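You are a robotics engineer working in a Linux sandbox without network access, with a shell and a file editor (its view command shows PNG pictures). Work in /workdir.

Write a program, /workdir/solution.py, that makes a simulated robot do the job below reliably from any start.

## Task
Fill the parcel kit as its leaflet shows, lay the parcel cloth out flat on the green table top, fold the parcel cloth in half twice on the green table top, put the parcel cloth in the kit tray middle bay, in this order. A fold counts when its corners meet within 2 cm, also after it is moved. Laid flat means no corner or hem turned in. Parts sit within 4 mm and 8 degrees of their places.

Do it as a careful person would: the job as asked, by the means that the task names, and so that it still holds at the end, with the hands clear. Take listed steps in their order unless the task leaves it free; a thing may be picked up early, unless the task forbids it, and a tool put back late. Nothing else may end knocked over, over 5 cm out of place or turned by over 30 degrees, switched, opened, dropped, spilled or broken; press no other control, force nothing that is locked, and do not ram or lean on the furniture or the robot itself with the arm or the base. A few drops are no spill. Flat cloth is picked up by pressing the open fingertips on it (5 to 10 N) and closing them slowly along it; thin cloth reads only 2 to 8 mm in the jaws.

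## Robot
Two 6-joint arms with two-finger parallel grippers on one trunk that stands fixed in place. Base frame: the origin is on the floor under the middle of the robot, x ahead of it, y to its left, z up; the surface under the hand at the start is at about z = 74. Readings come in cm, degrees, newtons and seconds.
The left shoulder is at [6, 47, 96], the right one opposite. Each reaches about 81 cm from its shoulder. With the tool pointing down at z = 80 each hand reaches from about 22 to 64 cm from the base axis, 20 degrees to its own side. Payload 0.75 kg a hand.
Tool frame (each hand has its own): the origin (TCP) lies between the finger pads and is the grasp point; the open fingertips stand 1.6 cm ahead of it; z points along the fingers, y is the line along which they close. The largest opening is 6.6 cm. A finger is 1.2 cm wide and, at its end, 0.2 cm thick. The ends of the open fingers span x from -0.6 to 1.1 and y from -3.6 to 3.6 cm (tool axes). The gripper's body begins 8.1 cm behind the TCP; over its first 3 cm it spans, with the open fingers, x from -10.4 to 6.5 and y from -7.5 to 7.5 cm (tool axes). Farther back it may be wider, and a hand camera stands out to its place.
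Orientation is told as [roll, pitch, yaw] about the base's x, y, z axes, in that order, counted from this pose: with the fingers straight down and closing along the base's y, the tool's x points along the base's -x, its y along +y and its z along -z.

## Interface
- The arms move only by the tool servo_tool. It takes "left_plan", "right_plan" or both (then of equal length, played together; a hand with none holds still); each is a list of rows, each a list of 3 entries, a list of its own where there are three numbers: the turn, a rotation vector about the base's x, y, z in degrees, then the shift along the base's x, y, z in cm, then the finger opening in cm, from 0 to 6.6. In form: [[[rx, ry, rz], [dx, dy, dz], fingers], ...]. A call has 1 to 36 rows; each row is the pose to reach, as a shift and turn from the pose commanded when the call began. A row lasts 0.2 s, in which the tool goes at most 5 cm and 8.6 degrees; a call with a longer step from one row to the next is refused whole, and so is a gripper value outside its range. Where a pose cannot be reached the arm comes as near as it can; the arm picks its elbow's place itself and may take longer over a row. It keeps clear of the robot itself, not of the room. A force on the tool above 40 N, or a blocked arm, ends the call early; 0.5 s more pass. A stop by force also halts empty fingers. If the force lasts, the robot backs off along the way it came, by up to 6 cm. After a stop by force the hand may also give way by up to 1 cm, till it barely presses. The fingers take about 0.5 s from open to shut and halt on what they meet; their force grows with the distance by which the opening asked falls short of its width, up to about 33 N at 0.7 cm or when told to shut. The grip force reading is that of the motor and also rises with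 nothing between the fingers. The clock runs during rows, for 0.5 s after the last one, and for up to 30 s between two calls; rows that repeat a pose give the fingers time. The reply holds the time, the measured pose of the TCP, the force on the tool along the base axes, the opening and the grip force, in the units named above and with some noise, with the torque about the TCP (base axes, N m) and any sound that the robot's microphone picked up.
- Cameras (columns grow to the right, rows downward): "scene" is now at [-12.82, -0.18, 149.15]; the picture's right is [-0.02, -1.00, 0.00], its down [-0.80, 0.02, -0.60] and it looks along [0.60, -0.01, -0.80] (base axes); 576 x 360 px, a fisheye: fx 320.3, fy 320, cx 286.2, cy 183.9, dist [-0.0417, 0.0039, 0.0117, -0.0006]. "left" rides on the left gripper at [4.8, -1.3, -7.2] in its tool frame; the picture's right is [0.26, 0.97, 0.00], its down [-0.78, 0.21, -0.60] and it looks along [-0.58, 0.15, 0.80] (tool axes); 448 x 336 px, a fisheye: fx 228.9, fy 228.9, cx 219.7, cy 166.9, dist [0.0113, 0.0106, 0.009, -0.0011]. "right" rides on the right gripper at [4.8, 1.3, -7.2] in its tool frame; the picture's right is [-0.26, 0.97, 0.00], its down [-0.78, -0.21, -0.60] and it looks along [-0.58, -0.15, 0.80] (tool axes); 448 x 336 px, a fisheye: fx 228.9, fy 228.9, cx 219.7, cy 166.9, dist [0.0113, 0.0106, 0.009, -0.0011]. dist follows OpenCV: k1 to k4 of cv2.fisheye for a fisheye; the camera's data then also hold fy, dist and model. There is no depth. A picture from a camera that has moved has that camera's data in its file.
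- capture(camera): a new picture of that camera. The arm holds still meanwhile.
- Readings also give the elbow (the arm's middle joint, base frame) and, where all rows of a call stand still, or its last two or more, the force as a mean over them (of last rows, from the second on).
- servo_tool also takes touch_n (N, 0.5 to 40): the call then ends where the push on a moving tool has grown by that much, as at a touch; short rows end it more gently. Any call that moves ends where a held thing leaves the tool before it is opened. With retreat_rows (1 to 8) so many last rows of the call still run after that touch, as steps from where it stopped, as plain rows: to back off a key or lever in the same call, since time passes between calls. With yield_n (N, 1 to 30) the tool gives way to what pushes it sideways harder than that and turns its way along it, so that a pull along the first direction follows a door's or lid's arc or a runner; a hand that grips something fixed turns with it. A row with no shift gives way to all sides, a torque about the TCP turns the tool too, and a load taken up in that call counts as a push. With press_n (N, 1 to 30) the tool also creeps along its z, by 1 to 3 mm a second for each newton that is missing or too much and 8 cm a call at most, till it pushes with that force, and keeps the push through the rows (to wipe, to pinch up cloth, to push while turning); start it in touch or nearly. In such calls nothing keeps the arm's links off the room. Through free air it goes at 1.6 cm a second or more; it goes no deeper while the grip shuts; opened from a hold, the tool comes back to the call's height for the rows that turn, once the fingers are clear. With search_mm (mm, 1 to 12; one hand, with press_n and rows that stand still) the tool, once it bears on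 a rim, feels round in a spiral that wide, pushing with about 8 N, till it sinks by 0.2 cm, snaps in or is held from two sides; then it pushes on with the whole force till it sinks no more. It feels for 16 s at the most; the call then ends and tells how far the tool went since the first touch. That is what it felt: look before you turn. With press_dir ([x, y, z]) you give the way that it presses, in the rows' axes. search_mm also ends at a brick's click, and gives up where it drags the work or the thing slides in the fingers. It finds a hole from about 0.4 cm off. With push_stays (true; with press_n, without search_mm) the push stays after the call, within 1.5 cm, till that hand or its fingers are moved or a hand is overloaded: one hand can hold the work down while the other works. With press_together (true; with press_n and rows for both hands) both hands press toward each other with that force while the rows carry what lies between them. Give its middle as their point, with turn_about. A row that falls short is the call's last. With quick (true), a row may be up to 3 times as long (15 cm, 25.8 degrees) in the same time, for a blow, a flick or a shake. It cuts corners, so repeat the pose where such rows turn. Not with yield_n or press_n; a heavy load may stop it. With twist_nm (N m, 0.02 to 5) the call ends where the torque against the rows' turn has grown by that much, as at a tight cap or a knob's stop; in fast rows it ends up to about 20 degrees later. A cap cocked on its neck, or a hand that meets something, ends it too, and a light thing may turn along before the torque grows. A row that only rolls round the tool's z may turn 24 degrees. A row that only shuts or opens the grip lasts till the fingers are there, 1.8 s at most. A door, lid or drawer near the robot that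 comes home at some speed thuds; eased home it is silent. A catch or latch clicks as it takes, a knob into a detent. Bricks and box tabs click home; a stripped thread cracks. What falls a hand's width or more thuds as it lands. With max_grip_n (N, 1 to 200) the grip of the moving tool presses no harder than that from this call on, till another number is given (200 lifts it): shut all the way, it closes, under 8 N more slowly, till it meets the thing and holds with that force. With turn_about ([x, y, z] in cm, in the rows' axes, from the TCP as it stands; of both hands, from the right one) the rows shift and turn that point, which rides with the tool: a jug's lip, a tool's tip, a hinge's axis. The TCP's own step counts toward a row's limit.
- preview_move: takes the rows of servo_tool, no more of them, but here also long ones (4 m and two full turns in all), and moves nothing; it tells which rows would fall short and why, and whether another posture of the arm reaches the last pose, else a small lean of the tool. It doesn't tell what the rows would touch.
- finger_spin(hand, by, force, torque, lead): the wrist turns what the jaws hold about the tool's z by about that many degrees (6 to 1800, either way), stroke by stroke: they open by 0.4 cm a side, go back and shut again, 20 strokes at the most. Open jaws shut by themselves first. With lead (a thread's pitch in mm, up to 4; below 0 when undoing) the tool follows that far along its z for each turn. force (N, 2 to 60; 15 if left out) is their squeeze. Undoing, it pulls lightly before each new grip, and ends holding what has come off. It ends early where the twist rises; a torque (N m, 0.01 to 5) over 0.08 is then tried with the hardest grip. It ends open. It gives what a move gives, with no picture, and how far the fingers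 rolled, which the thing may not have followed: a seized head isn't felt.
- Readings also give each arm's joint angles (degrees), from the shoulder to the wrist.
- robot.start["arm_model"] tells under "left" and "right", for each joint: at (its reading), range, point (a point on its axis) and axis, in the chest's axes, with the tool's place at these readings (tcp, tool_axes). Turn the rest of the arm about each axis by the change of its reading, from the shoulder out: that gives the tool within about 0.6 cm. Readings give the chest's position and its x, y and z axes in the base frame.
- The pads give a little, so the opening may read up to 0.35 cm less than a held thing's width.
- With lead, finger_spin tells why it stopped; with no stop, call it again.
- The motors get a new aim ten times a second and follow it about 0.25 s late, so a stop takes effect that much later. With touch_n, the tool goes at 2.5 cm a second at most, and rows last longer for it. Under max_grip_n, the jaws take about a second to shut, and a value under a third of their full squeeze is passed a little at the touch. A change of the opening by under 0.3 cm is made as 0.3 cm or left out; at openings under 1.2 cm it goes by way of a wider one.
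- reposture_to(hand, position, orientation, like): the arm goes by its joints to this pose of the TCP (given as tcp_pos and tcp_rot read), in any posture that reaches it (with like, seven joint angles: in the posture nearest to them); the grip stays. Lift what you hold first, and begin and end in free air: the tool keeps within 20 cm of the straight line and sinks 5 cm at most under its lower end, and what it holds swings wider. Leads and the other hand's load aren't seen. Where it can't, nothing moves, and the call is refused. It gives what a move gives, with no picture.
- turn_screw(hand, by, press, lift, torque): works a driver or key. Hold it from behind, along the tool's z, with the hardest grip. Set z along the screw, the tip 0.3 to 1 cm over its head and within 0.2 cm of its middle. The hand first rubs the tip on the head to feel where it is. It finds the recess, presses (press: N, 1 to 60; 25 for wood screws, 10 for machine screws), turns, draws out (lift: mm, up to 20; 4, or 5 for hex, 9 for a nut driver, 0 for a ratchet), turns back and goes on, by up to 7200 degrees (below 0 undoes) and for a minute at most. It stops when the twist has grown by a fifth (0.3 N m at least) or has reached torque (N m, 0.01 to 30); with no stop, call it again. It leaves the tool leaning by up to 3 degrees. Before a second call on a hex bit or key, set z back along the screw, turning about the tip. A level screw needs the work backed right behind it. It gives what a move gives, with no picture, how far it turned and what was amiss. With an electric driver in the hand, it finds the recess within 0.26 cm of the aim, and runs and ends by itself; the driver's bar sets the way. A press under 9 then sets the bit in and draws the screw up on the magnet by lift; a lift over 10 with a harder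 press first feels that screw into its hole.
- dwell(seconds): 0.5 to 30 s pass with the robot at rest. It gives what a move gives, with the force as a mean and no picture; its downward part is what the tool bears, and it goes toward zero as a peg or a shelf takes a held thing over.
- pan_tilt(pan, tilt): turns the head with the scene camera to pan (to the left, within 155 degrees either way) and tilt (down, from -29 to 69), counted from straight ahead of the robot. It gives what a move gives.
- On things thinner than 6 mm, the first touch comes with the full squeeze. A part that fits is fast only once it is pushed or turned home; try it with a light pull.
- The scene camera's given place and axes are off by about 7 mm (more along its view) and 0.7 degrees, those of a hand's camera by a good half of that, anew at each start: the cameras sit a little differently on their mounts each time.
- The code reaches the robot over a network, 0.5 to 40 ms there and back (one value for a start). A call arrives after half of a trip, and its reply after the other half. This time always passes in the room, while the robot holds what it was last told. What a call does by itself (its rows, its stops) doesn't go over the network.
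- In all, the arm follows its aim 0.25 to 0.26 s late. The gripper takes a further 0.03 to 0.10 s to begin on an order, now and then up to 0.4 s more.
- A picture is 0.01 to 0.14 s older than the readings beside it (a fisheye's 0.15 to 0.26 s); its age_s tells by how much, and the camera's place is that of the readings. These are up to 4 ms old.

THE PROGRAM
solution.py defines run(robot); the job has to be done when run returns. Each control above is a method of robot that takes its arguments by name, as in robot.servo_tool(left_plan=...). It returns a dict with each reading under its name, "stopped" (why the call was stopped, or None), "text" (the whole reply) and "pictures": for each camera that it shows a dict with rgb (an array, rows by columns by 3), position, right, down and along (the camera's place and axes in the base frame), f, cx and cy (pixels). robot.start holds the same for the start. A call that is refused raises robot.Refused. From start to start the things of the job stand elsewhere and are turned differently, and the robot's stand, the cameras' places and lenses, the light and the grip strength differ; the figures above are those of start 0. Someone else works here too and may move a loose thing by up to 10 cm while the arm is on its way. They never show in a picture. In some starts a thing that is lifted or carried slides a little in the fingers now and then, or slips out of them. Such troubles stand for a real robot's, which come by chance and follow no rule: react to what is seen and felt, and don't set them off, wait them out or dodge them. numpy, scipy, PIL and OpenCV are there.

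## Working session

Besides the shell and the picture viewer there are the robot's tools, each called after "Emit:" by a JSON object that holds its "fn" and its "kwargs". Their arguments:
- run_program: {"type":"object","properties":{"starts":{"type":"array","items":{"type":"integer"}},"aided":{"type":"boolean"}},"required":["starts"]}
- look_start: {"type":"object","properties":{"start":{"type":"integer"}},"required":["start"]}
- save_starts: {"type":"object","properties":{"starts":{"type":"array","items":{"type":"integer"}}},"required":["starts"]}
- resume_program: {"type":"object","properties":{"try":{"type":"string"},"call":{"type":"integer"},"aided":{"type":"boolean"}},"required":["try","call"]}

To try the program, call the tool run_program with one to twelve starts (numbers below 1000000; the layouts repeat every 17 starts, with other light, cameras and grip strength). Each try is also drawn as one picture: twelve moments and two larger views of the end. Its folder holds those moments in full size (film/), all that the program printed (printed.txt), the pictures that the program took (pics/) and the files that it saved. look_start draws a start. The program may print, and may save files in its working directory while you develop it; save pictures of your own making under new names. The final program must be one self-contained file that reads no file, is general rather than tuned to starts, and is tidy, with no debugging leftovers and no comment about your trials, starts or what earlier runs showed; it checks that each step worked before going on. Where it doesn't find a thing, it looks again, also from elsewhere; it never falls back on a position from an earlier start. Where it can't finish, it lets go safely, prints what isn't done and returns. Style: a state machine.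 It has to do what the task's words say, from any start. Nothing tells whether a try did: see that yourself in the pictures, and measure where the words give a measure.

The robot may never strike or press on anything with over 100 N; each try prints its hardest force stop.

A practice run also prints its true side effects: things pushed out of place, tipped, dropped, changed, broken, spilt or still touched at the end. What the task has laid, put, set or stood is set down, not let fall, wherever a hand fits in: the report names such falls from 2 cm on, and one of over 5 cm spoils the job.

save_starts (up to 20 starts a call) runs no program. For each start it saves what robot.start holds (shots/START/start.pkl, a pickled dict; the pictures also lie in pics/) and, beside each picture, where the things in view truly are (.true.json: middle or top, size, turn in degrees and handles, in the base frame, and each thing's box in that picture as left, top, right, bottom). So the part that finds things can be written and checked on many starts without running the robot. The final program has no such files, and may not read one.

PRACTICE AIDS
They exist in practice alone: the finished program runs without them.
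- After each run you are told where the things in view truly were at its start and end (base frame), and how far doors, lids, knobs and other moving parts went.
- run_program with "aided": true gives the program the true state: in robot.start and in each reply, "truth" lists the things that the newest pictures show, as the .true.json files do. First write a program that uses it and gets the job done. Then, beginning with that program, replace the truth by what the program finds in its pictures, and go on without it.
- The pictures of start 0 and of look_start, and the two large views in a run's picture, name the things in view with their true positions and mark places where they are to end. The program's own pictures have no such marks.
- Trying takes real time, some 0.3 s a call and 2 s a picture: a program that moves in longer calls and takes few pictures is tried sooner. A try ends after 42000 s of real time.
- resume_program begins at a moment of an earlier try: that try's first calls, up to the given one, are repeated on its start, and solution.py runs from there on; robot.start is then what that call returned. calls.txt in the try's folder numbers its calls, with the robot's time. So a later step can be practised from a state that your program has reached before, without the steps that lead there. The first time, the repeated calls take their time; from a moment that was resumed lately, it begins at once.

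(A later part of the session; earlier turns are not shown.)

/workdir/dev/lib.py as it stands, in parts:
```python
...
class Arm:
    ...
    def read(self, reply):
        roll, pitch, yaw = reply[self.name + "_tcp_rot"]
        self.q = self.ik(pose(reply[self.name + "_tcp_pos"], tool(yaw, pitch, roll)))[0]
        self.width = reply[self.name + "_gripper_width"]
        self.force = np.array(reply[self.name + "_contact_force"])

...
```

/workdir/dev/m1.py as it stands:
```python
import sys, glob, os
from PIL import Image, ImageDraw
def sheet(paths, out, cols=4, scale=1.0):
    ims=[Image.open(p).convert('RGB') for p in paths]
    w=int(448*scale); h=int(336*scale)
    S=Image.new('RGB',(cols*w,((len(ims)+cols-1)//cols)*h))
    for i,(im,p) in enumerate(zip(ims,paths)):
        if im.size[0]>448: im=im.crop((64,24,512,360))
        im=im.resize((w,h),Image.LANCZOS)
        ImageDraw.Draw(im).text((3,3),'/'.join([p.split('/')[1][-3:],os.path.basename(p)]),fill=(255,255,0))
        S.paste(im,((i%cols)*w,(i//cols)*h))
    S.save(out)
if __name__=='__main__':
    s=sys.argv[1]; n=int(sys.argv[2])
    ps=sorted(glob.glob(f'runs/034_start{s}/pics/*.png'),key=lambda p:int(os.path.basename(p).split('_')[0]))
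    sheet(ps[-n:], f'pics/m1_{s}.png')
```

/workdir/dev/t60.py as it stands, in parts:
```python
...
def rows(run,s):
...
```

View /workdir/pics/t101_0.png

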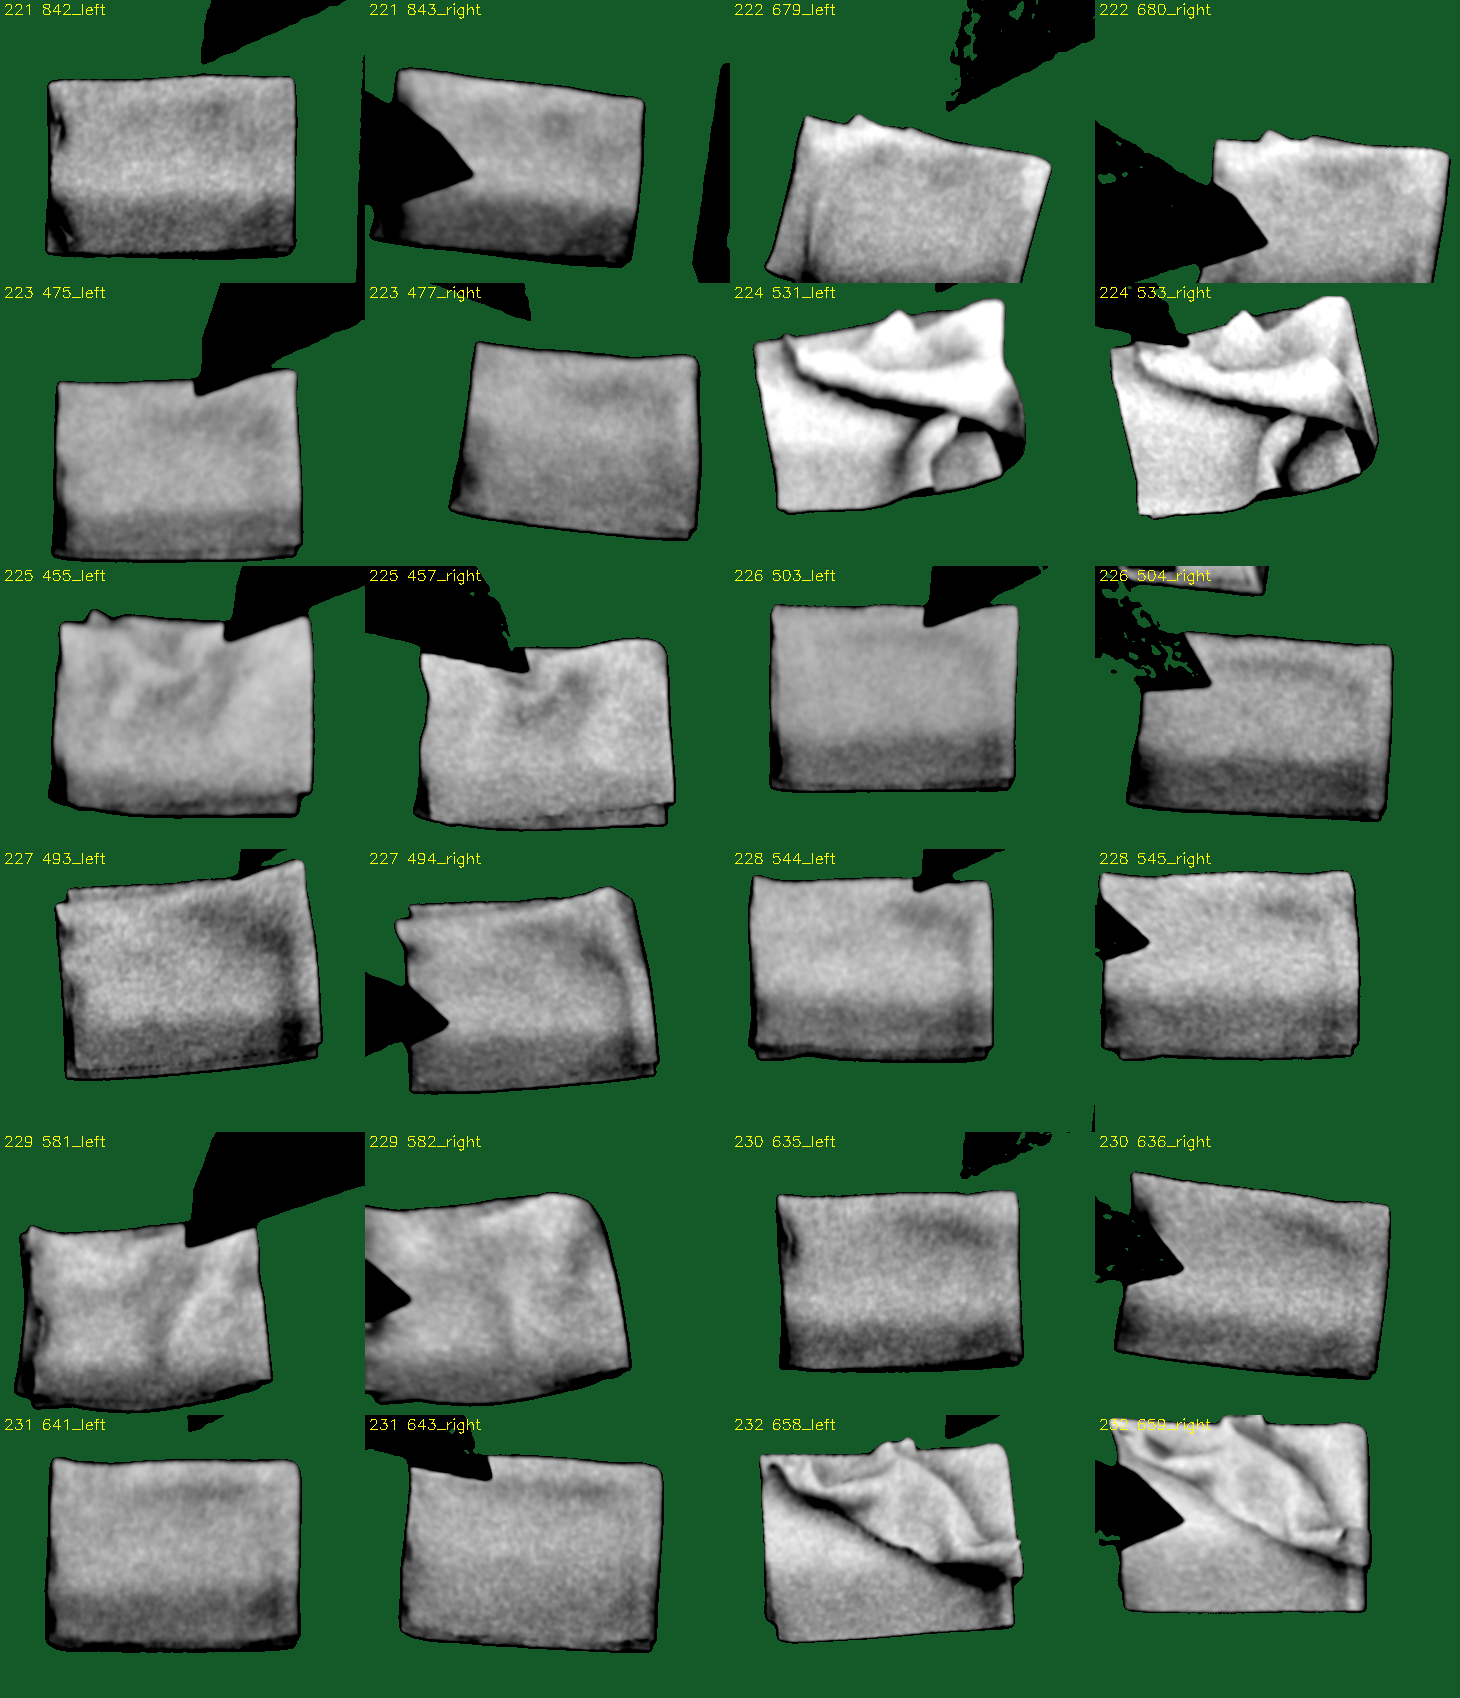

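```bash
cd /workdir/dev; cat t95.py; time python3 t95.py | head -150
```

```text
# corner stack in the true tray frame through the tow
import sys,glob,json,pickle,re,numpy as np
from t60 import rows
np.set_printoptions(suppress=True,linewidth=250,precision=1,floatmode='fixed',sign=' ')
for d in sorted(glob.glob('/workdir/runs/03[0-3]_start*')+glob.glob('/workdir/runs/029_start*')):
    run,s=d.split('/')[-1].split('_start')
    try: R=rows(run,s)
    except Exception: continue
    G={r[0]:r for r in R}
    if 's-opened' not in G: continue
    fs=sorted(glob.glob(d+'/keep/view*s-landed*.pkl'))
    v=pickle.load(open(fs[-1],'rb')); t=next(t for t in v['truth'] if t['name']=='kit tray')
    B=v['bias']; c=B[:3,:3]@t['centre']+B[:3,3]; a=np.radians(t['yaw'])+np.arctan2(B[1,0],B[0,0]); ax=np.array([np.cos(a),np.sin(a)])
    T=v['tray']; o=T[:2,0]*np.sign(T[0,0])
    k=[i for i,r in enumerate(R) if r[0]=='s-taken'][-1]
    print(run,s,R[k-1][2],'tray miss',(T[:2,3]-c[:2])@o, (c[:2]).round(1))
    for n in ('s-before','s-taken','s-landed','s-opened','b-jogged'):
        if n not in G: continue
        C=G[n][2][[1,0,3,2]]; D=np.linalg.norm(C[:,None]-C,axis=-1).max(); H=np.linalg.norm(C[:,None,:2]-C[:,:2],axis=-1).max()
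        print('    %-9s'%n,'x',(C[:,:2]-c[:2])@o,'y',(C[:,:2]-c[:2])@(-o[1],o[0]),'z',C[:,2],'%.1f/%.1f'%(H,D))
029 123 0 ((right 5.00 0.90)) tray miss 0.10819875140664334 [ 39.0 -53.0]
    s-before  x [ 36.8  36.6  39.3  37.7] y [ 7.9  8.2  7.3  7.5] z [ 0.1  0.2  0.8  0.3] 2.8/2.9
    s-taken   x [ 37.2  37.0  39.7  38.1] y [ 7.7  8.0  7.2  7.5] z [ 0.1  0.2  0.8  0.3] 2.9/3.0
    s-landed  x [ 11.4  11.3  12.4  10.4] y [ 7.4  7.6  6.9  7.4] z [ 0.5  0.6  2.4  0.9] 2.1/2.5
    s-opened  x [ 11.4  11.3  12.4  10.5] y [ 7.3  7.5  7.0  7.3] z [ 0.5  0.6  2.4  0.9] 1.9/2.4
    b-jogged  x [ 12.5  12.4  12.4  12.2] y [ 7.9  8.5  8.4  8.5] z [ 0.6  0.8  2.6  1.9] 0.7/2.1
029 124 0 ((right 5.00 0.76)) tray miss -0.03273915173187763 [ 33.8 -47.9]
    s-before  x [ 35.7  35.9  37.3  36.3] y [ 13.4  14.4  14.3  13.0] z [ 0.1  0.3  1.3  1.7] 1.9/2.2
    s-taken   x [ 36.2  36.4  37.8  36.4] y [ 12.8  13.8  13.7  12.6] z [ 0.1  0.3  1.3  1.8] 1.8/2.2
    s-landed  x [ 11.8  12.4  12.4  10.1] y [ 9.1  9.2  8.8  8.5] z [ 1.3  1.7  2.9  3.4] 2.4/3.0
    s-opened  x [ 11.8  12.4  12.4  10.1] y [ 9.1  9.2  8.8  8.5] z [ 1.2  1.7  2.9  3.4] 2.4/3.0
    b-jogged  x [ 13.1  13.1  13.1  12.0] y [ 10.6  10.6  10.3  10.5] z [ 0.5  0.7  3.0  4.1] 1.1/3.8
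029 125 0 ((right 5.00 0.36)) tray miss 0.33617754640085673 [ 38.5 -42.8]
    s-before  x [ 37.2  37.2  38.4  37.2] y [ 7.8  8.5  7.9  7.1] z [ 0.3  0.5  1.3  1.4] 1.4/1.7
    s-taken   x [ 36.1  36.2  37.4  35.8] y [ 9.2  9.9  9.5  8.7] z [ 0.2  0.5  1.3  1.5] 1.8/1.8
    s-landed  x [ 8.0  7.7  8.7  7.2] y [ 8.9  9.3  9.0  8.7] z [ 0.8  0.9  1.8  1.9] 1.5/1.5
    s-opened  x [ 8.1  7.8  8.8  7.2] y [ 8.9  9.3  9.0  8.7] z [ 0.8  0.8  1.8  1.9] 1.6/1.6
    b-jogged  x [ 11.3  10.9  12.4  10.7] y [ 9.3  9.3  9.3  9.3] z [ 0.6  0.9  1.7  1.7] 1.7/1.7
029 126 0 ((right 5.00 0.76)) tray miss 0.4585827753024318 [ 33.0 -38.2]
    s-before  x [ 34.9  34.6  39.8  38.5] y [ 8.1  9.2  6.9  6.6] z [ 0.1  0.5  1.2  1.5] 5.7/5.7
    s-taken   x [ 35.4  35.2  40.3  38.8] y [ 7.8  8.9  6.3  6.2] z [ 0.1  0.5  1.2  1.4] 5.7/5.8
    s-landed  x [  9.9  10.0  11.9  11.1] y [ 6.9  7.6  5.2  6.7] z [ 0.5  0.9  3.0  2.1] 3.1/3.7
    s-opened  x [  9.8   9.9  12.0  11.0] y [ 6.9  7.6  5.2  6.8] z [ 0.5  0.9  3.0  2.1] 3.2/3.8
    b-jogged  x [ 10.6  10.7  11.8  12.4] y [ 8.6  9.1  7.0  8.3] z [ 0.5  1.1  3.3  2.0] 2.3/3.4
029 127 0 ((right 5.00 0.76)) tray miss 0.28292984529267173 [ 37.8 -43.3]
    s-before  x [ 37.1  37.5  38.6  37.2] y [ 7.8  8.4  8.4  8.1] z [ 0.1  0.4  1.1  1.7] 1.6/1.9
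    s-taken   x [ 37.9  38.2  39.3  36.9] y [ 8.0  8.6  8.6  9.2] z [ 0.1  0.4  1.1  1.7] 2.5/2.5
    s-landed  x [ 12.3  12.5  12.5   9.1] y [ 5.2  5.6  5.4  8.1] z [ 0.7  1.0  2.2  1.1] 4.3/4.5
    s-opened  x [ 12.2  12.4  12.4   9.3] y [ 5.2  5.6  5.4  8.1] z [ 0.7  1.0  2.2  1.1] 4.2/4.3
    b-jogged  x [ 12.0  12.5  12.5  11.0] y [ 5.9  6.2  6.2  9.4] z [ 0.6  0.5  3.7  3.7] 3.6/4.8
029 129 0 ((right 5.00 0.99)) tray miss 0.8354127248662865 [ 32.8 -37.8]
    s-before  x [ 38.3  38.1  38.4  37.6] y [ 8.2  8.8  9.1  8.6] z [ 0.1  0.3  1.0  1.5] 0.9/1.6
    s-taken   x [ 38.2  38.2  38.4  37.3] y [ 8.5  9.2  9.4  9.0] z [ 0.1  0.4  1.1  1.5] 1.2/1.7
    s-landed  x [ 11.5  11.5  11.4   9.9] y [ 6.9  7.3  7.5  7.8] z [ 0.5  0.9  1.5  1.7] 1.9/2.3
    s-opened  x [ 11.5  11.5  11.4   9.9] y [ 6.9  7.4  7.5  7.8] z [ 0.5  0.9  1.5  1.7] 1.9/2.3
    b-jogged  x [ 12.6  12.6  11.8  11.3] y [ 8.1  8.8  8.7  9.1] z [ 0.5  1.0  4.1  3.4] 1.6/3.7
029 132 0 ((right 5.00 0.40)) tray miss 0.023055734720190187 [ 34.6 -47.6]
    s-before  x [ 37.0  36.1  37.8  36.3] y [ 7.8  8.7  8.2  8.4] z [ 0.1  0.2  0.7  0.8] 1.8/1.8
    s-taken   x [ 37.5  36.6  38.0  36.2] y [ 6.8  7.9  7.3  7.9] z [ 0.1  0.3  0.7  0.9] 1.9/1.9
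    s-landed  x [ 11.6  10.0  10.3   8.4] y [ 5.5  6.6  6.5  7.1] z [ 0.5  0.9  1.3  1.1] 3.5/3.6
    s-opened  x [ 11.7  10.1  10.5   8.6] y [ 5.5  6.7  6.5  7.2] z [ 0.5  0.8  1.3  1.0] 3.5/3.5
    b-jogged  x [ 12.4  12.0  12.4  10.8] y [ 7.0  9.1  8.9  9.3] z [ 0.5  0.9  1.4  1.3] 2.8/2.9
029 133 0 ((right 5.00 0.80)) tray miss 0.1218244419248891 [ 38.2 -43.4]
    s-before  x [ 36.9  36.8  38.2  37.3] y [ 7.9  8.6  8.2  7.7] z [ 0.1  0.3  1.0  1.6] 1.5/1.7
    s-taken   x [ 37.9  37.7  39.2  37.2] y [ 8.3  8.9  8.5  8.6] z [ 0.1  0.3  1.0  1.6] 2.0/2.1
    s-landed  x [ 11.8  11.8  12.3  10.2] y [ 7.5  7.9  7.4  7.7] z [ 0.5  0.7  1.5  2.2] 2.1/2.3
    s-opened  x [ 11.8  11.8  12.3  10.2] y [ 7.5  7.9  7.4  7.7] z [ 0.5  0.7  1.5  2.2] 2.1/2.3
    b-jogged  x [ 12.6  12.5  12.6  12.4] y [ 8.9  9.2  9.0  9.2] z [ 0.5  0.8  2.4  2.4] 0.4/1.9
031 136 0 ((right 5.00 0.39)) tray miss 0.39014065450336466 [ 33.2 -33.1]
    s-before  x [ 36.9  37.0  37.5  36.6] y [ 8.0  8.8  8.7  8.2] z [ 0.1  0.2  1.0  1.5] 1.0/1.5
    s-taken   x [ 36.2  36.3  36.7  35.6] y [ 8.0  8.9  8.7  8.4] z [ 0.1  0.3  1.1  1.5] 1.1/1.6
    s-landed  x [ 10.1  10.1  10.1   8.9] y [ 7.2  7.8  7.6  7.7] z [ 0.5  0.7  1.5  1.8] 1.3/1.8
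    s-opened  x [ 10.1  10.1  10.1   8.9] y [ 7.2  7.8  7.6  7.7] z [ 0.5  0.7  1.5  1.8] 1.3/1.8
    b-jogged  x [ 12.6  12.6  12.9  11.6] y [ 7.4  8.1  7.3  8.0] z [ 0.5  0.7  3.5  3.2] 1.5/3.0
031 137 0 ((right 5.00 0.28)) tray miss 0.29198716077717857 [ 39.8 -42.7]
    s-before  x [ 37.3  36.8  39.2  37.6] y [ 7.8  8.5  7.3  7.4] z [ 0.2  0.3  1.1  0.9] 2.6/2.8
    s-taken   x [ 37.3  36.7  39.2  37.3] y [ 7.7  8.4  7.2  7.5] z [ 0.2  0.3  1.1  0.9] 2.8/2.9
    s-landed  x [ 10.2   8.9  11.5   8.6] y [ 6.6  7.2  6.0  6.9] z [ 0.8  0.7  1.5  1.1] 3.0/3.1
    s-opened  x [ 10.2   9.0  11.5   8.8] y [ 6.6  7.2  6.0  6.9] z [ 0.8  0.8  1.5  1.1] 2.8/2.9
    b-jogged  x [ 12.4  11.9  12.5  11.9] y [ 6.6  7.2  5.7  6.9] z [ 0.8  0.9  2.3  2.0] 1.6/2.1
031 138 0 ((right 5.00 0.73)) tray miss 0.39620268695541605 [ 34.7 -37.6]
    s-before  x [ 37.2  36.8  39.1  38.0] y [ 7.4  8.2  7.3  7.5] z [ 0.1  0.1  1.3  1.1] 2.5/2.7
    s-taken   x [ 38.0  37.6  39.9  38.8] y [ 7.0  7.8  6.7  7.1] z [ 0.1  0.1  1.3  1.1] 2.5/2.8
    s-landed  x [ 10.4  10.1  12.3  10.3] y [ 7.2  7.7  6.9  7.7] z [ 0.5  0.6  1.7  1.9] 2.3/2.6
    s-opened  x [ 10.5  10.2  12.5  10.5] y [ 7.2  7.7  6.9  7.7] z [ 0.5  0.6  1.7  1.9] 2.4/2.6
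    b-jogged  x [ 12.3  12.4  12.5  12.4] y [ 7.4  7.9  7.4  7.4] z [ 0.5  0.9  1.9  4.6] 0.5/4.1
031 139 0 ((right 5.00 0.30)) tray miss 0.1416637839259819 [ 33.4 -48.1]
    s-before  x [ 37.3  37.0  39.2  37.7] y [ 7.7  8.3  7.0  7.1] z [ 0.1  0.3  0.9  0.7] 2.6/2.6
    s-taken   x [ 37.4  37.0  39.4  37.7] y [ 7.8  8.4  7.3  7.4] z [ 0.1  0.3  0.8  0.8] 2.6/2.7
    s-landed  x [  9.7   8.8  11.4   9.3] y [ 7.5  7.9  7.1  7.6] z [ 0.5  0.7  1.3  1.0] 2.8/2.8
    s-opened  x [  9.7   8.8  11.4   9.3] y [ 7.4  8.0  7.1  7.6] z [ 0.5  0.7  1.2  1.0] 2.8/2.8
    b-jogged  x [ 12.5  11.9  12.5  12.3] y [ 7.4  8.0  6.6  7.2] z [ 0.5  0.6  2.3  2.7] 1.5/2.3
031 141 0 ((right 5.00 0.34)) tray miss 0.33699396251444313 [ 33.8 -48.0]
    s-before  x [ 36.7  36.2  38.5  36.3] y [ 7.3  8.5  7.6  7.7] z [ 0.1  0.1  1.2  1.0] 2.5/2.7
    s-taken   x [ 37.0  36.5  38.7  36.5] y [ 7.2  8.4  7.5  7.6] z [ 0.1  0.1  1.3  1.0] 2.4/2.7
    s-landed  x [ 10.0   8.7  11.1   8.1] y [ 5.3  6.9  6.1  7.4] z [ 0.5  0.5  1.3  1.0] 3.3/3.3
    s-opened  x [ 10.0   8.7  11.1   8.1] y [ 5.3  6.9  6.1  7.4] z [ 0.5  0.5  1.3  1.0] 3.3/3.3
    b-jogged  x [ 12.6  12.0  12.6  12.0] y [ 5.3  6.9  5.8  7.3] z [ 0.5  0.5  2.6  1.9] 2.1/2.5
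031 146 0 ((right 5.00 0.28)) tray miss 0.2443050120377836 [ 33.5 -37.9]
    s-before  x [ 36.8  35.9  39.3  37.3] y [ 7.5  8.2  7.1  7.2] z [ 0.2  0.2  0.7  1.5] 3.6/3.6
    s-taken   x [ 38.0  37.2  40.3  37.4] y [ 7.5  8.1  7.3  7.8] z [ 0.2  0.3  0.7  1.6] 3.2/3.2
    s-landed  x [ 10.2   8.7  11.7   7.8] y [ 7.7  8.5  7.7  9.4] z [ 0.5  0.7  1.5  2.5] 4.3/4.4
    s-opened  x [ 10.2   8.7  11.7   7.8] y [ 7.7  8.5  7.7  9.4] z [ 0.5  0.7  1.5  2.5] 4.3/4.4
    b-jogged  x [ 12.6  11.8  12.5  11.1] y [ 7.5  8.3  7.3  9.3] z [ 0.6  0.7  2.3  2.4] 2.4/3.0
031 147 0 ((right 5.00 0.35)) tray miss 0.28165413454894167 [ 32.8 -43.0]
    s-before  x [ 37.6  36.8  39.5  37.7] y [ 7.4  8.7  7.8  8.1] z [ 0.1  0.3  0.8  1.0] 2.8/2.9
    s-taken   x [ 37.1  36.4  39.1  37.4] y [ 7.6  8.9  8.0  8.4] z [ 0.1  0.3  0.8  1.0] 2.8/2.9
    s-landed  x [  9.3   8.1  11.1   8.3] y [ 8.2  9.4  8.7  9.2] z [ 0.5  0.7  1.5  2.4] 3.1/3.2
    s-opened  x [  9.3   8.1  11.1   8.3] y [ 8.2  9.4  8.7  9.2] z [ 0.5  0.7  1.5  2.4] 3.1/3.2
    b-jogged  x [ 12.4  11.3  12.6  11.8] y [ 8.4  9.5  8.4  9.4] z [ 0.7  0.5  2.4  2.1] 1.7/2.6
031 165 0 ((right 5.00 0.38)) tray miss 0.32155608569000893 [ 38.6 -43.3]
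    s-before  x [ 37.6  37.9  38.4  37.6] y [ 8.3  8.9  8.2  7.9] z [ 0.1  0.2  1.2  1.4] 1.0/1.6
    s-taken   x [ 36.8  37.1  37.5  36.7] y [ 8.6  9.1  8.5  8.2] z [ 0.1  0.2  1.2  1.4] 1.0/1.6
    s-landed  x [ 9.9  9.1  9.7  8.7] y [ 8.5  9.0  8.4  8.0] z [ 0.7  0.6  1.7  1.9] 1.3/1.7
    s-opened  x [ 9.9  9.2  9.7  8.8] y [ 8.5  9.0  8.4  8.0] z [ 0.7  0.6  1.7  2.0] 1.2/1.8
    b-jogged  x [ 12.4  12.2  12.5  12.2] y [ 8.6  9.1  8.4  8.2] z [ 0.6  0.7  1.9  1.9] 0.9/1.5
032 179 0 ((right 5.00 0.36)) tray miss 0.20468193479795918 [ 38.6 -42.7]
    s-before  x [ 36.0  37.3  38.8  37.8] y [ 6.6  8.8  8.1  7.7] z [ 0.3  0.5  0.9  1.5] 3.1/3.1
    s-taken   x [ 35.9  37.1  38.6  37.5] y [ 6.9  9.2  8.4  8.1] z [ 0.3  0.5  0.8  1.5] 3.1/3.2
    s-landed  x [ 7.1  8.0  9.8  9.1] y [ 6.1  8.3  7.8  7.5] z [ 0.7  0.8  0.9  1.8] 3.2/3.2
    s-opened  x [ 7.1  8.0  9.8  9.1] y [ 6.1  8.3  7.8  7.5] z [ 0.7  0.8  0.9  1.8] 3.2/3.2
    b-jogged  x [  9.6  10.6  12.4  11.6] y [ 6.0  8.2  7.6  7.4] z [ 0.7  0.8  1.0  1.8] 3.2/3.2
032 182 0 ((right 5.00 0.40)) tray miss 0.456321944612537 [ 38.3 -43.4]
    s-before  x [ 37.1  37.1  38.3  36.8] y [ 9.0  9.2  8.4  8.2] z [ 0.1  0.7  0.8  1.6] 1.5/1.7
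    s-taken   x [ 36.7  36.6  37.8  36.4] y [ 9.4  9.6  8.9  8.6] z [ 0.1  0.6  0.8  1.6] 1.4/1.7
    s-landed  x [ 9.5  8.1  9.6  8.3] y [ 8.4  9.3  8.6  8.5] z [ 0.5  1.0  1.3  2.0] 1.7/1.9
    s-opened  x [ 9.5  8.1  9.7  8.4] y [ 8.4  9.3  8.6  8.5] z [ 0.5  1.0  1.3  2.0] 1.7/1.9
    b-jogged  x [ 12.2  10.8  12.4  11.1] y [ 8.0  9.1  8.2  8.3] z [ 0.5  1.0  1.2  2.0] 1.8/1.9
032 199 0 ((right 5.00 0.30)) tray miss 0.2795901387323802 [ 38.7 -43.2]
    s-before  x [ 37.4  37.6  38.4  37.5] y [ 8.2  9.0  9.0  8.5] z [ 0.1  0.3  1.1  1.5] 1.3/1.6
    s-taken   x [ 38.4  38.7  39.3  37.3] y [ 8.3  9.0  8.9  8.9] z [ 0.1  0.3  1.1  1.6] 2.0/2.1
    s-landed  x [ 11.2  11.2  11.3   8.5] y [ 5.8  6.4  6.2  7.5] z [ 0.6  0.8  1.7  1.9] 3.1/3.4
    s-opened  x [ 11.2  11.2  11.3   8.5] y [ 5.8  6.4  6.2  7.5] z [ 0.6  0.8  1.7  1.9] 3.1/3.4
    b-jogged  x [ 12.5  12.5  12.5  11.0] y [ 6.0  6.6  5.8  7.6] z [ 0.5  0.7  4.0  2.4] 2.4/3.5
real	0m0.738s
user	0m0.357s
sys	0m0.056s
```

```bash
cd /workdir/runs; for r in 029_start125 031_start136 031_start165 032_start182 032_start179 031_start147 031_start137 031_start141 031_start146 032_start199 029_start127 029_start133; do echo "== $r"; awk '/stow way/{buf=""} {buf=buf"\n"$0} END{print buf}' $r/log.txt | grep -E "stow way|level|pressed|stroked|lifted|gone" | head -8 | cut -c1-230; done; grep -n "rises" /workdir/runs/029_start125/solution.py /workdir/runs/031_start136/solution.py /workdir/runs/032_start182/solution.py; grep -n "grab = Shove(Ear(edge" /workdir/runs/029_start125/solution.py /workdir/runs/031_start136/solution.py /workdir/runs/032_start182/solution.py
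```

```text
== 029_start125
[497 1002] stow way [ 56.57 -41.85] 0.24 (P(60.55 -42.02 75.79|x 91.2|z 0.080 0.002 -0.997) P(31.78 -43.08 77.40|x 91.0|z 0.000 0.000 -1.000))
[499 1006] gone 0.00
[502 1010] pressed (([-0.01 -0.05  0.02] [-4.6 -0.8  6.2] 9.75 0.06))
[504 1013] pressed (([-0.04 -0.05 -0.1 ] [-5.3 -0.9  5. ] -0.55 0.04))
[504 1013] level ((right 0.40 table 0.01 rise 0.29))
[506 1016] pressed (([-0.05  0.02 -0.04] [-6.2  0.5  8. ] 3.43 0.07))
[507 1029] stroked (([ 0.11 -0.05  0.08] [-4.9 -0.7  9.1] 0.84))
[508 1031] lifted 0 ((right 5.00 0.36))
== 031_start136
[566 1137] stow way [ 49.57 -31.73] 3.00 (P(53.54 -31.59 75.83|x -89.3|z 0.081 -0.068 -0.994) P(26.37 -32.65 77.32|x -89.1|z 0.000 0.000 -1.000))
[568 1146] gone 0.00
[571 1151] pressed (([-0.22 -0.03 -0.11] [ 1.9 -0.2  4.9] -9.73 3.98))
[574 1155] pressed (([-0.14 -0.01 -0.26] [-1.7 -0.4  6.3] 0.40 3.97))
[574 1155] level ((right 0.40 table -0.11 rise 0.27))
[576 1158] pressed (([-0.03  0.   -0.02] [3.3 1.7 8.7] -3.35 3.98))
[577 1162] stroked (([-0.19  0.17  0.08] [-7.6 -1.2 10.2] 0.52))
[578 1163] lifted 0 ((right 5.00 0.39))
== 031_start165
[474 918] stow way [ 55.96 -42.3 ] 0.79 (P(59.94 -42.11 75.79|x -90.8|z 0.080 -0.001 -0.997) P(31.64 -42.90 77.32|x -90.6|z 0.000 0.000 -1.000))
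[476 922] gone 0.00
[479 927] pressed (([-0.01 -0.13  0.12] [0.1 0.6 5.1] -9.67 -0.02))
[481 930] pressed (([-0.05 -0.05 -0.02] [-2.3 -1.3  5.4] 0.64 0.01))
[481 930] level ((right 0.40 table 0.11 rise 0.26))
[483 933] pressed (([ 0.04 -0.04 -0.01] [0.  0.  9.5] -3.15 0.06))
[484 941] stroked (([-0.13 -0.04  0.1 ] [-9.4 -0.1 11.1] 0.67))
[485 943] lifted 0 ((right 5.00 0.38))
== 032_start182
[496 967] stow way [ 56.41 -42.34] 0.32 (P(60.38 -42.61 75.79|x 89.8|z 0.080 -0.000 -0.997) P(31.41 -43.29 77.30|x 89.6|z 0.000 0.000 -1.000))
[498 970] gone 0.00
[501 975] pressed (([0.07 0.08 0.15] [-2.6 -0.1  4.4] 10.14 0.25))
[503 978] pressed (([-0.08  0.06  0.04] [-8.2 -1.5  5.8] -0.55 0.10))
[503 978] level ((right 0.40 table 0.13 rise 0.31))
[505 981] pressed (([ 0.01 -0.01 -0.03] [ 2.6 -0.1  7.9] 3.72 0.07))
[506 985] stroked (([-0.03 -0.1   0.1 ] [-9.3 -1.  10.6] 0.47))
[507 986] lifted 0 ((right 5.00 0.40))
== 032_start179
[552 1075] stow way [ 56.76 -41.64] 0.29 (P(60.74 -41.77 75.79|x 91.7|z 0.080 0.002 -0.997) P(31.55 -43.10 77.30|x 91.1|z 0.000 0.000 -1.000))
[554 1079] gone 0.00
[557 1083] pressed (([-0.3   0.03 -0.17] [0.  0.8 7. ] 9.44 -0.10))
[560 1088] pressed (([-0.13 -0.05 -0.33] [-3.1  0.6  9.7] -0.66 -0.00))
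[560 1088] level ((right 0.40 table -0.17 rise 0.23))
[562 1091] pressed (([-0.08  0.02  0.01] [ 2.   0.2 10.4] 2.72 -0.07))
[563 1095] stroked (([0.23 0.   0.14] [-8.  -0.5  9.6] 0.36))
[564 1096] lifted 0 ((right 5.00 0.36))
== 031_start147
[479 949] stow way [ 50.18 -41.83] 0.40 (P(54.15 -42.10 75.79|x 89.7|z 0.080 -0.000 -0.997) P(25.83 -42.77 77.32|x 90.0|z 0.000 0.000 -1.000))
[481 953] gone 0.00
[485 960] pressed (([0.21 0.05 0.22] [1.2 0.1 6.4] 10.01 -0.00))
[487 963] pressed (([ 0.04 -0.    0.04] [-4.2 -0.7  7.5] -0.44 0.12))
[487 963] level ((right 0.40 table 0.20 rise 0.25))
[489 966] pressed (([ 0.2   0.05 -0.03] [3.7 0.2 5.7] 3.24 -0.01))
[490 969] stroked (([0.08 0.02 0.07] [-5.6  1.2 10.7] 0.66))
[491 971] lifted 0 ((right 5.00 0.35))
== 031_start137
[477 965] stow way [ 57.88 -41.34] 0.59 (P(61.86 -41.08 75.79|x -90.0|z 0.080 0.000 -0.997) P(32.57 -42.45 77.20|x -89.5|z 0.000 0.000 -1.000))
[479 969] gone 0.00
[483 975] pressed (([0.08 0.01 0.27] [3.6 0.5 7.9] -9.83 0.04))
[486 980] pressed (([ 0.14 -0.    0.19] [-3.5  0.2  7.7] 0.36 0.05))
[486 980] level ((right 0.40 table 0.26 rise 0.33))
[488 982] pressed (([ 0.04 -0.   -0.  ] [-4.7 -0.6  7.5] -3.91 0.00))
[489 996] stroked (([0.11 0.01 0.21] [-5.6  0.4 10.9] 0.78))
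[490 997] lifted 0 ((right 5.00 0.28))
== 031_start141
[511 971] stow way [ 51.28 -47.31] 0.37 (P(55.25 -47.31 75.83|x 91.4|z 0.078 0.071 -0.994) P(26.77 -48.31 77.26|x 90.5|z 0.000 0.000 -1.000))
[513 975] gone 0.00
[517 981] pressed (([-0.22  0.06 -0.31] [-1.7 -0.6 10.3] 9.19 3.92))
[520 986] pressed (([-0.05 -0.07 -0.45] [-2.6 -1.1  7. ] -0.68 4.11))
[520 986] level ((right 0.40 table -0.29 rise 0.24))
[522 989] pressed (([ 0.07 -0.08 -0.02] [ 2.8 -0.6  9.5] 2.80 3.85))
[523 992] stroked (([-0.01 -0.03  0.05] [-5.4 -0.4 11.9] 0.87))
[524 994] lifted 0 ((right 5.00 0.34))
== 031_start146
[463 918] stow way [ 51.12 -37.18] 0.73 (P(55.09 -36.95 75.79|x -90.4|z 0.080 -0.001 -0.997) P(26.22 -37.48 77.20|x -90.0|z 0.000 0.000 -1.000))
[465 922] gone 0.00
[468 926] pressed (([-0.04  0.1   0.01] [ 3.1 -0.1  8.1] -9.67 0.09))
[470 930] pressed (([-0.02  0.04 -0.07] [0.1 0.3 6.7] 0.67 -0.10))
[470 930] level ((right 0.40 table 0.01 rise 0.31))
[472 932] pressed (([ 0.03 -0.04  0.  ] [-0.5 -0.2  7.4] -3.72 0.19))
[473 936] stroked (([0.02 0.02 0.09] [-8.5 -0.4 12.4] 0.90))
[474 938] lifted 0 ((right 5.00 0.28))
== 032_start199
[516 1014] stow way [ 56.47 -42.5 ] 0.32 (P(60.44 -42.75 75.79|x 90.1|z 0.080 0.000 -0.997) P(31.65 -43.37 77.30|x 89.3|z 0.000 0.000 -1.000))
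[518 1018] gone 0.00
[521 1023] pressed (([-0.01  0.04  0.12] [3.5 0.4 7.2] 9.70 0.17))
[523 1026] pressed (([ 0.02 -0.09 -0.02] [6.  0.8 5.3] -0.30 -0.00))
[523 1026] level ((right 0.40 table 0.12 rise 0.27))
[525 1029] pressed (([-0.05 -0.08 -0.01] [-5.4 -1.  10.3] 3.08 0.03))
[526 1033] stroked (([0.14 0.06 0.32] [-8.1  0.3 11.2] 0.62))
[527 1034] lifted 0 ((right 5.00 0.30))
== 029_start127
[580 1083] stow way [ 55.32 -42.76] 0.27 (P(59.29 -43.02 75.79|x 89.8|z 0.080 -0.000 -0.997) P(31.06 -43.60 77.40|x 89.5|z 0.000 0.000 -1.000))
[582 1087] gone 0.00
[585 1091] pressed (([-0.16 -0.   -0.15] [1.1 0.4 4.6] 9.60 -0.00))
[588 1096] pressed (([-0.05 -0.07 -0.3 ] [-2.1 -1.2  6.6] -0.61 0.03))
[588 1096] level ((right 0.40 table -0.15 rise 0.25))
[590 1099] pressed (([-0.04 -0.07  0.02] [-1.6 -0.5  7.5] 2.98 -0.10))
[591 1102] stroked (([0.14 0.08 0.11] [-7.4  0.  10.3] 0.97))
[592 1104] lifted 0 ((right 5.00 0.76))
== 029_start133
[437 865] stow way [ 55.27 -42.24] 0.76 (P(59.24 -42.14 75.83|x -89.8|z 0.080 -0.069 -0.994) P(31.24 -42.93 77.40|x -89.7|z 0.000 0.000 -1.000))
[439 870] gone 0.00
[442 874] pressed (([-0.26  0.15 -0.2 ] [1.8 0.3 4.4] -9.27 3.91))
[445 879] pressed (([-0.13 -0.06 -0.3 ] [-0.5  0.4  5.2] 0.63 3.95))
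[445 879] level ((right 0.40 table -0.18 rise 0.28))
[447 882] pressed (([-0.07 -0.03 -0.03] [1.  1.  8.5] -3.24 4.01))
[448 886] stroked (([-0.09 -0.03 -0.  ] [-6.  -0.1 10.3] 0.93))
[449 887] lifted 0 ((right 5.00 0.80))
/workdir/runs/029_start125/solution.py:3237:        grab = Shove(Ear(edge, -closed, np.cross(Z, closed)), (-0.9, 0), depth + 0.9, 4 * PLY)
/workdir/runs/031_start136/solution.py:3274:        grab = Shove(Ear(edge, -closed, np.cross(Z, closed)), (-0.9, 0), 5.0, 4 * PLY)
/workdir/runs/032_start182/solution.py:3317:        grab = Shove(Ear(edge, -closed, np.cross(Z, closed)), (-0.9, 0), 5.0, 4 * PLY)
```

```bash
cd /workdir/dev; cat t60.py | head -40; cat > t102.py <<'EOF'
import sys,glob,pickle,re,numpy as np
from t60 import rows
np.set_printoptions(suppress=True,linewidth=250,precision=1,floatmode='fixed',sign=' ')
for d in sorted(glob.glob('/workdir/runs/03[0-3]_start*')+glob.glob('/workdir/runs/02[6-9]_start*')):
    run,s=d.split('/')[-1].split('_start')
    try: R=rows(run,s)
    except Exception: continue
    G={r[0]:r for r in R}
    if 'f-released' not in G: continue
    L=open(d+'/log.txt').read()
    t=len(re.findall(r'== turn over|STATE turn over|turn over',L))
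    o=[]
    for n in ('f-hanging','f-grazed','f-released'):
        if n not in G: continue
        C=G[n][2]
        o.append('%s L %s R %s'%(n[2:6],C[1]-C[0],C[2]-C[3]))
    print(run,s,'T' if t else ' ',' | '.join(o))
EOF
python3 t102.py; grep -m5 -n "turn over" ../runs/033_start2*/log.txt | head -5
```

```text
# fold / stow history: t60.py RUN "starts" [names]
import sys,re,numpy as np
np.set_printoptions(suppress=True,linewidth=200,precision=1)
def rows(run,s):
    out=[]
    for l in open(f'/workdir/runs/{run}_start{s}/log.txt'):
        m=re.match(r'\[(\d+) \d+\] XP (\S+(?: fold| slide)?) spread (\S+) \(3d (\S+)\) rel (.*?) mean \[(.*?)\]',l)
        if m:
            C=np.array([float(x) for x in re.findall(r'-?\d+\.\d+',m[5])]).reshape(4,3); C[:,:2]+=[float(x) for x in m[6].split()]
            out.append((m[2],int(m[1]),C))
        elif ' lifted ' in l: out.append(('lift',0,' '.join(l.split()[3:])))
    return out
if __name__=='__main__':
  for s in sys.argv[2].split():
    R=rows(sys.argv[1],s); print('==',s); k0=next((i for i,r in enumerate(R) if r[0]=='f-taken'),1)-1
    for name,n,C in R[k0:]:
        if name=='lift': print('     lift',C); continue
        if len(sys.argv)>3 and name not in sys.argv[3].split(','): continue
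        d=lambda i,j:C[i]-C[j]; far=np.linalg.norm(C[:,None]-C,axis=-1); H=np.linalg.norm(C[:,None,:2]-C[:,:2],axis=-1)
        if far.max()>12:
            P=[(0,1),(3,2)] if far[0,1]<far[0,3] else [(0,3),(1,2)]
            print('  %4d %-12s'%(n,name),*['c%d-c%d %s'%(j,i,d(j,i)) for i,j in P])
        else:
            o=np.argsort(C[:,2]); print('  %4d %-12s %.1f/%.1f'%(n,name,H.max(),far.max()),*['c%d %s'%(k,C[k]-np.r_[C[0,:2],0]) for k in range(4)])
026 111   hang L [-0.7 -1.7  1.1] R [ 0.1 -1.7 -0.3] | graz L [-0.2 -1.3  1.0] R [ 0.4 -1.8  0.0] | rele L [ 2.1 -1.5  0.5] R [ 0.7 -2.2 -0.3]
026 112   hang L [ 0.6 -1.8  1.2] R [ 0.4 -0.1  0.0] | graz L [ 2.9 -1.0  0.9] R [ 0.0 -0.2 -0.1] | rele L [ 2.4 -1.1 -0.3] R [ 0.8  0.2 -0.6]
026 114   hang L [ 0.6 -1.6  0.0] R [ 0.9 -0.5  0.2] | graz L [ 1.1 -1.4  0.5] R [ 1.5 -0.2  0.0] | rele L [ 0.6 -0.3 -0.3] R [ 1.4 -0.3  0.0]
026 115   hang L [ 1.4  0.1  0.0] R [ 1.1  0.1 -0.2] | graz L [ 1.2 -0.1  0.0] R [ 0.7 -0.1 -0.4] | rele L [ 0.6  0.0 -0.2] R [ 0.2  0.0 -0.9]
026 116   hang L [ 5.3 -0.9 -1.5] R [ 1.3 -0.4  0.0] | graz L [ 2.3 -0.8  0.0] R [ 0.7 -0.5  0.0] | rele L [ 0.0 -0.2 -0.3] R [ 0.9 -0.2  0.0]
026 117   hang L [ 1.8 -1.0 -1.7] R [ 1.6 -1.1 -0.1] | graz L [-0.7 -0.4 -0.2] R [ 1.6 -1.2  0.0] | rele L [-1.1 -0.8  0.3] R [ 0.6 -0.7 -0.4]
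026 120   hang L [ 1.1 -1.6  1.3] R [ 0.8  0.2  0.0] | graz L [ 2.7 -0.8  0.9] R [ 1.3  0.6  0.0] | rele L [ 2.5 -0.9 -0.6] R [ 0.9  0.4 -0.1]
026 121   hang L [ 2.1 -0.1 -2.0] R [ 0.5 -0.3  0.0] | graz L [-1.0  0.3 -0.2] R [ 0.4 -0.4 -0.1] | rele L [-1.4 -0.2 -0.1] R [ 0.5 -0.3 -0.4]
026 122   hang L [ 2.2 -0.5 -2.0] R [ 0.4 -0.5  0.1] | graz L [-1.2 -0.5 -0.4] R [ 0.6 -0.4 -0.2] | rele L [-1.6 -0.4 -0.6] R [ 0.7 -0.6 -0.3]
029 123   hang L [ 2.5  0.4  0.0] R [ 0.4  0.3  0.1] | graz L [ 1.1  0.4  0.0] R [ 1.2  0.3  0.0] | rele L [ 0.3  0.3 -0.7] R [ 0.6  0.4 -0.3]
029 124   hang L [ 1.9 -0.4  0.2] R [ 0.4 -0.1  0.0] | graz L [ 1.4 -0.5  0.1] R [ 0.6 -0.1  0.0] | rele L [ 1.0 -0.4  0.1] R [ 0.9 -0.1  0.0]
029 125   hang L [ 0.5 -0.8  0.0] R [ 0.5  0.0  0.1] | graz L [ 0.7 -1.4  0.3] R [ 1.3  0.1  0.0] | rele L [ 0.7 -0.2 -0.2] R [ 1.2  0.0  0.0]
029 126   hang L [ 1.3  0.0 -0.1] R [ 0.5  0.0  0.1] | graz L [ 0.5 -0.9  0.0] R [ 0.2 -0.2  0.0] | rele L [ 1.1  0.1 -0.4] R [ 1.0  0.1  0.0]
029 127   hang L [ 1.4 -0.3  0.1] R [ 0.9 -0.1  0.1] | graz L [ 1.5 -0.2  0.1] R [ 1.0 -0.1  0.0] | rele L [ 0.7 -0.2 -0.4] R [ 0.7 -0.1 -0.4]
029 129   hang L [ 1.5 -0.3 -0.2] R [ 0.4 -0.2  0.2] | graz L [ 0.2 -0.8  0.1] R [ 0.4 -0.5  0.0] | rele L [ 0.6  0.1 -0.4] R [ 0.7  0.0 -0.1]
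029 132   hang L [ 2.0  0.8  0.0] R [ 0.7  0.1 -0.2] | graz L [ 2.1  0.9 -0.2] R [ 0.8  0.5 -0.3] | rele L [ 1.0  1.0 -0.4] R [ 0.5  0.6 -0.7]
029 133   hang L [ 1.6 -0.2  0.3] R [ 0.3 -0.1  0.1] | graz L [ 1.3  0.2  0.0] R [ 1.0 -0.2  0.0] | rele L [ 0.7  0.1 -0.3] R [ 0.7 -0.1  0.0]
031 136   hang L [ 0.5 -1.0  0.0] R [ 0.6 -0.2  0.2] | graz L [ 1.6 -0.2  0.0] R [ 0.9 -0.2  0.0] | rele L [ 0.9 -0.1 -0.2] R [ 0.8 -0.1 -0.1]
031 137   hang L [ 1.0  0.0 -0.2] R [ 0.7  0.2  0.2] | graz L [ 1.4  0.4  0.1] R [ 1.4  0.3  0.0] | rele L [ 0.6  0.4 -0.1] R [ 1.0  0.4  0.0]
031 138   hang L [ 2.4  0.4  0.0] R [ 0.6  0.3  0.0] | graz L [ 1.3  0.5  0.0] R [ 0.8  0.5 -0.1] | rele L [ 0.7  0.3  0.0] R [ 0.7  0.4 -0.3]
031 139   hang L [ 1.3  0.4  0.0] R [ 0.8  0.3  0.1] | graz L [ 1.1  0.4 -0.1] R [ 0.9  0.4  0.0] | rele L [ 0.7  0.4 -0.4] R [ 0.9  0.3 -0.2]
031 141   hang L [ 2.7  0.2  0.1] R [ 0.2  0.1  0.4] | graz L [ 4.2 -0.3  0.1] R [ 0.9  0.2  0.0] | rele L [ 1.1  0.5  0.1] R [ 0.6  0.3 -0.1]
031 145 T hang L [ 1.7 -1.8  0.6] R [ 0.4 -0.4 -0.1] | graz L [ 2.4 -2.1  1.0] R [ 0.6 -0.8  0.0] | rele L [ 1.0 -1.3 -1.7] R [ 0.3 -0.4 -0.1]
031 146   hang L [ 0.8  0.0  0.0] R [ 0.9  0.5  0.0] | graz L [ 1.2  0.6  0.2] R [ 0.8  0.6  0.0] | rele L [ 0.5  0.5  0.0] R [ 0.5  0.6 -0.1]
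031 147   hang L [ 0.9 -0.7  0.0] R [ 0.5  0.5  0.2] | graz L [ 1.2  0.4  0.1] R [ 1.2  0.4  0.0] | rele L [ 1.0  0.3 -0.3] R [ 0.8  0.3  0.0]
031 148 T hang L [-4.4 -1.3  0.3] R [-2.2 -0.7 -0.2] | graz L [-2.4 -1.4  1.3] R [-2.2 -2.0  0.0] | rele L [-1.3 -1.4  1.6] R [-2.0 -1.6  0.0]
031 151 T hang L [ 2.8 -1.3 -2.0] R [ 1.9 -1.2 -0.1] | graz L [ 0.9 -1.6 -0.1] R [ 1.9 -1.7  0.0] | rele L [-0.8 -1.4  0.3] R [ 0.7 -0.9 -0.3]
031 165   hang L [ 0.5 -1.4  0.0] R [ 0.4 -0.5  0.1] | graz L [ 1.4 -1.0  0.4] R [ 0.9  0.0  0.0] | rele L [ 0.6 -0.4 -0.1] R [ 0.6 -0.1  0.0]
032 179   hang L [ 0.3 -2.0  1.2] R [ 1.7 -0.1 -0.1] | graz L [ 2.6 -0.1  1.2] R [ 1.3 -0.1  0.0] | rele L [ 2.1 -1.4 -0.3] R [ 0.8 -0.1 -0.5]
032 182   hang L [ 2.6 -0.4 -0.1] R [ 1.8 -0.3  0.1] | graz L [ 1.8 -0.2 -0.1] R [ 0.7 -0.4  0.0] | rele L [ 0.2  0.1 -0.7] R [ 0.6 -0.2 -0.6]
032 199   hang L [ 0.7 -1.0  0.0] R [ 0.2 -0.3  0.0] | graz L [ 1.8 -0.3  0.0] R [ 0.8  0.0  0.0] | rele L [ 0.7 -0.2 -0.2] R [ 0.6 -0.1  0.0]
033 206   hang L [ 1.4 -0.2  0.0] R [ 0.5 -0.2  0.1] | graz L [ 0.9 -0.2  0.0] R [ 0.8 -0.1  0.0] | rele L [ 0.5 -0.2 -0.1] R [ 0.6 -0.1 -0.4]
033 208   hang L [ 0.8 -0.3  0.0] R [ 0.6 -0.5  0.0] | graz L [ 0.8 -0.1  0.0] R [ 0.6 -0.3  0.0] | rele L [ 0.3 -0.3 -0.3] R [ 0.3 -0.4 -0.2]
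033 210   hang L [ 1.2 -0.6 -0.1] R [ 1.0 -0.3 -0.1] | graz L [ 1.8 -0.1  0.0] R [ 0.7 -0.4  0.0] | rele L [ 0.4 -0.2 -0.1] R [ 0.6 -0.3  0.0]
033 217   hang L [ 0.9  0.3  0.2] R [ 0.5 -0.5 -0.3] | graz L [ 3.4  1.7 -1.1] R [ 1.0 -0.2 -0.4] | rele L [ 0.4  0.0 -0.5] R [ 0.4 -0.4 -0.8]
033 220   hang L [ 1.5 -0.1  0.3] R [ 0.4 -0.2  0.1] | graz L [ 1.3 -0.1  0.0] R [ 0.9 -0.1  0.0] | rele L [ 1.0  0.0 -0.1] R [ 0.7  0.0 -0.1]
../runs/033_start214/log.txt:485:[423 843] STATE turn over CHECKPOINT 423 48.00 -23.76 843.00
../runs/033_start215/log.txt:497:[440 870] STATE turn over CHECKPOINT 440 35.87 -11.46 870.00
../runs/033_start216/log.txt:492:[434 860] STATE turn over CHECKPOINT 434 50.96 -20.27 860.30
```

```bash
cd /workdir; cat dev/e15.py; cat > dev/t103.py <<'EOF'
from m1 import sheet
R='runs/034_start%d/pics/%s.png'
L=[(224,'496_left'),(224,'510_scene'),(224,'512_left'),(232,'625_left'),(232,'638_scene'),(232,'640_left'),(223,'444_left'),(223,'456_scene'),(223,'458_left'),(222,'633_left'),(222,'660_scene'),(222,'662_left')]
sheet([R%x for x in L],'pics/t103.png',3,1.25)
EOF
PYTHONPATH=dev python3 dev/t103.py
```

```text
# ---- dev: full aided run with variants
import os, time, traceback, json
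def bias(job):
    A, B = [], []
    for t in job.finder.parts:
        c = [np.array(u['centre']) for u in dbg.STATE.get('truth') or [] if u['name'] == t.shape.name]
        if t.T is not None and c:
            c = min(c, key=lambda p: norm(p - t.middle))
            if norm(c - t.middle) < 2.5: A.append(c[:2]); B.append(t.middle[:2])
    if len(A) > 3:
        A, B = np.array(A), np.array(B); a, b = A - A.mean(0), B - B.mean(0)
        ang = np.degrees(np.arctan2((a[:, 0] * b[:, 1] - a[:, 1] * b[:, 0]).sum(), (a * b).sum()))
        R = turn(2, ang); dbg.BIAS[0] = pose(np.r_[B.mean(0), 0] - R @ np.r_[A.mean(0), 0], R); log('BIAS', len(A), ang, B.mean(0) - A.mean(0))
def ticket():
    "a number that no other start of this run has drawn"
    d = '/workdir/dev/tickets/' + os.path.basename(os.getcwd())[:3]; os.makedirs(d, exist_ok=True)
    for k in range(99):
        try: os.close(os.open(f'{d}/{k}', os.O_CREAT | os.O_EXCL)); return k
        except FileExistsError: pass

def variant(k):
    return {'pin': (0.6, 0.35)[k % 2]}
def survey(job):
    n = job.survey(); bias(job); return n
CAP = 92
def run(robot):
    job, T0 = Job(robot), time.time()
    V = variant(ticket()); dbg.V.update({'quick': 1, 'keep': 1, 'go on': 1, 'trace': 1, 'veto': 0} | V); log('XP VARIANT', V)
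    def wrap_state(name, f):
        def g(job):
            late = (time.time() - T0) / 60 - CAP
            if late > 0 and name not in ('finish', 'check', 'stow', 'square') or name in ('spread', 'turn over') and late > -12 or name in ('pull', 'wipe') and late > -3:
                log('TIME UP'); dbg.status('end'); return 'done'
            try:
                n = f(job); log('did', name, 'min', (time.time() - T0) / 60)
                return n
            except Retry:
                if name == 'check': log('XP failed', traceback.format_exc()[-200:]); return 'finish'
                raise
            except Exception as e:
                log('EXCEPTION', traceback.format_exc()); raise Retry('EXCEPTION ' + repr(e)[:80])
        return g
    Job.STATES = {k: wrap_state(k, f) for k, f in (Job.STATES | {'survey': survey}).items()}
    Job.PATIENCE = {'kit': 14, 'cloth': 46}; job.run(); log('REAL MIN', (time.time() - T0) / 60, 'cpu', time.process_time())
```

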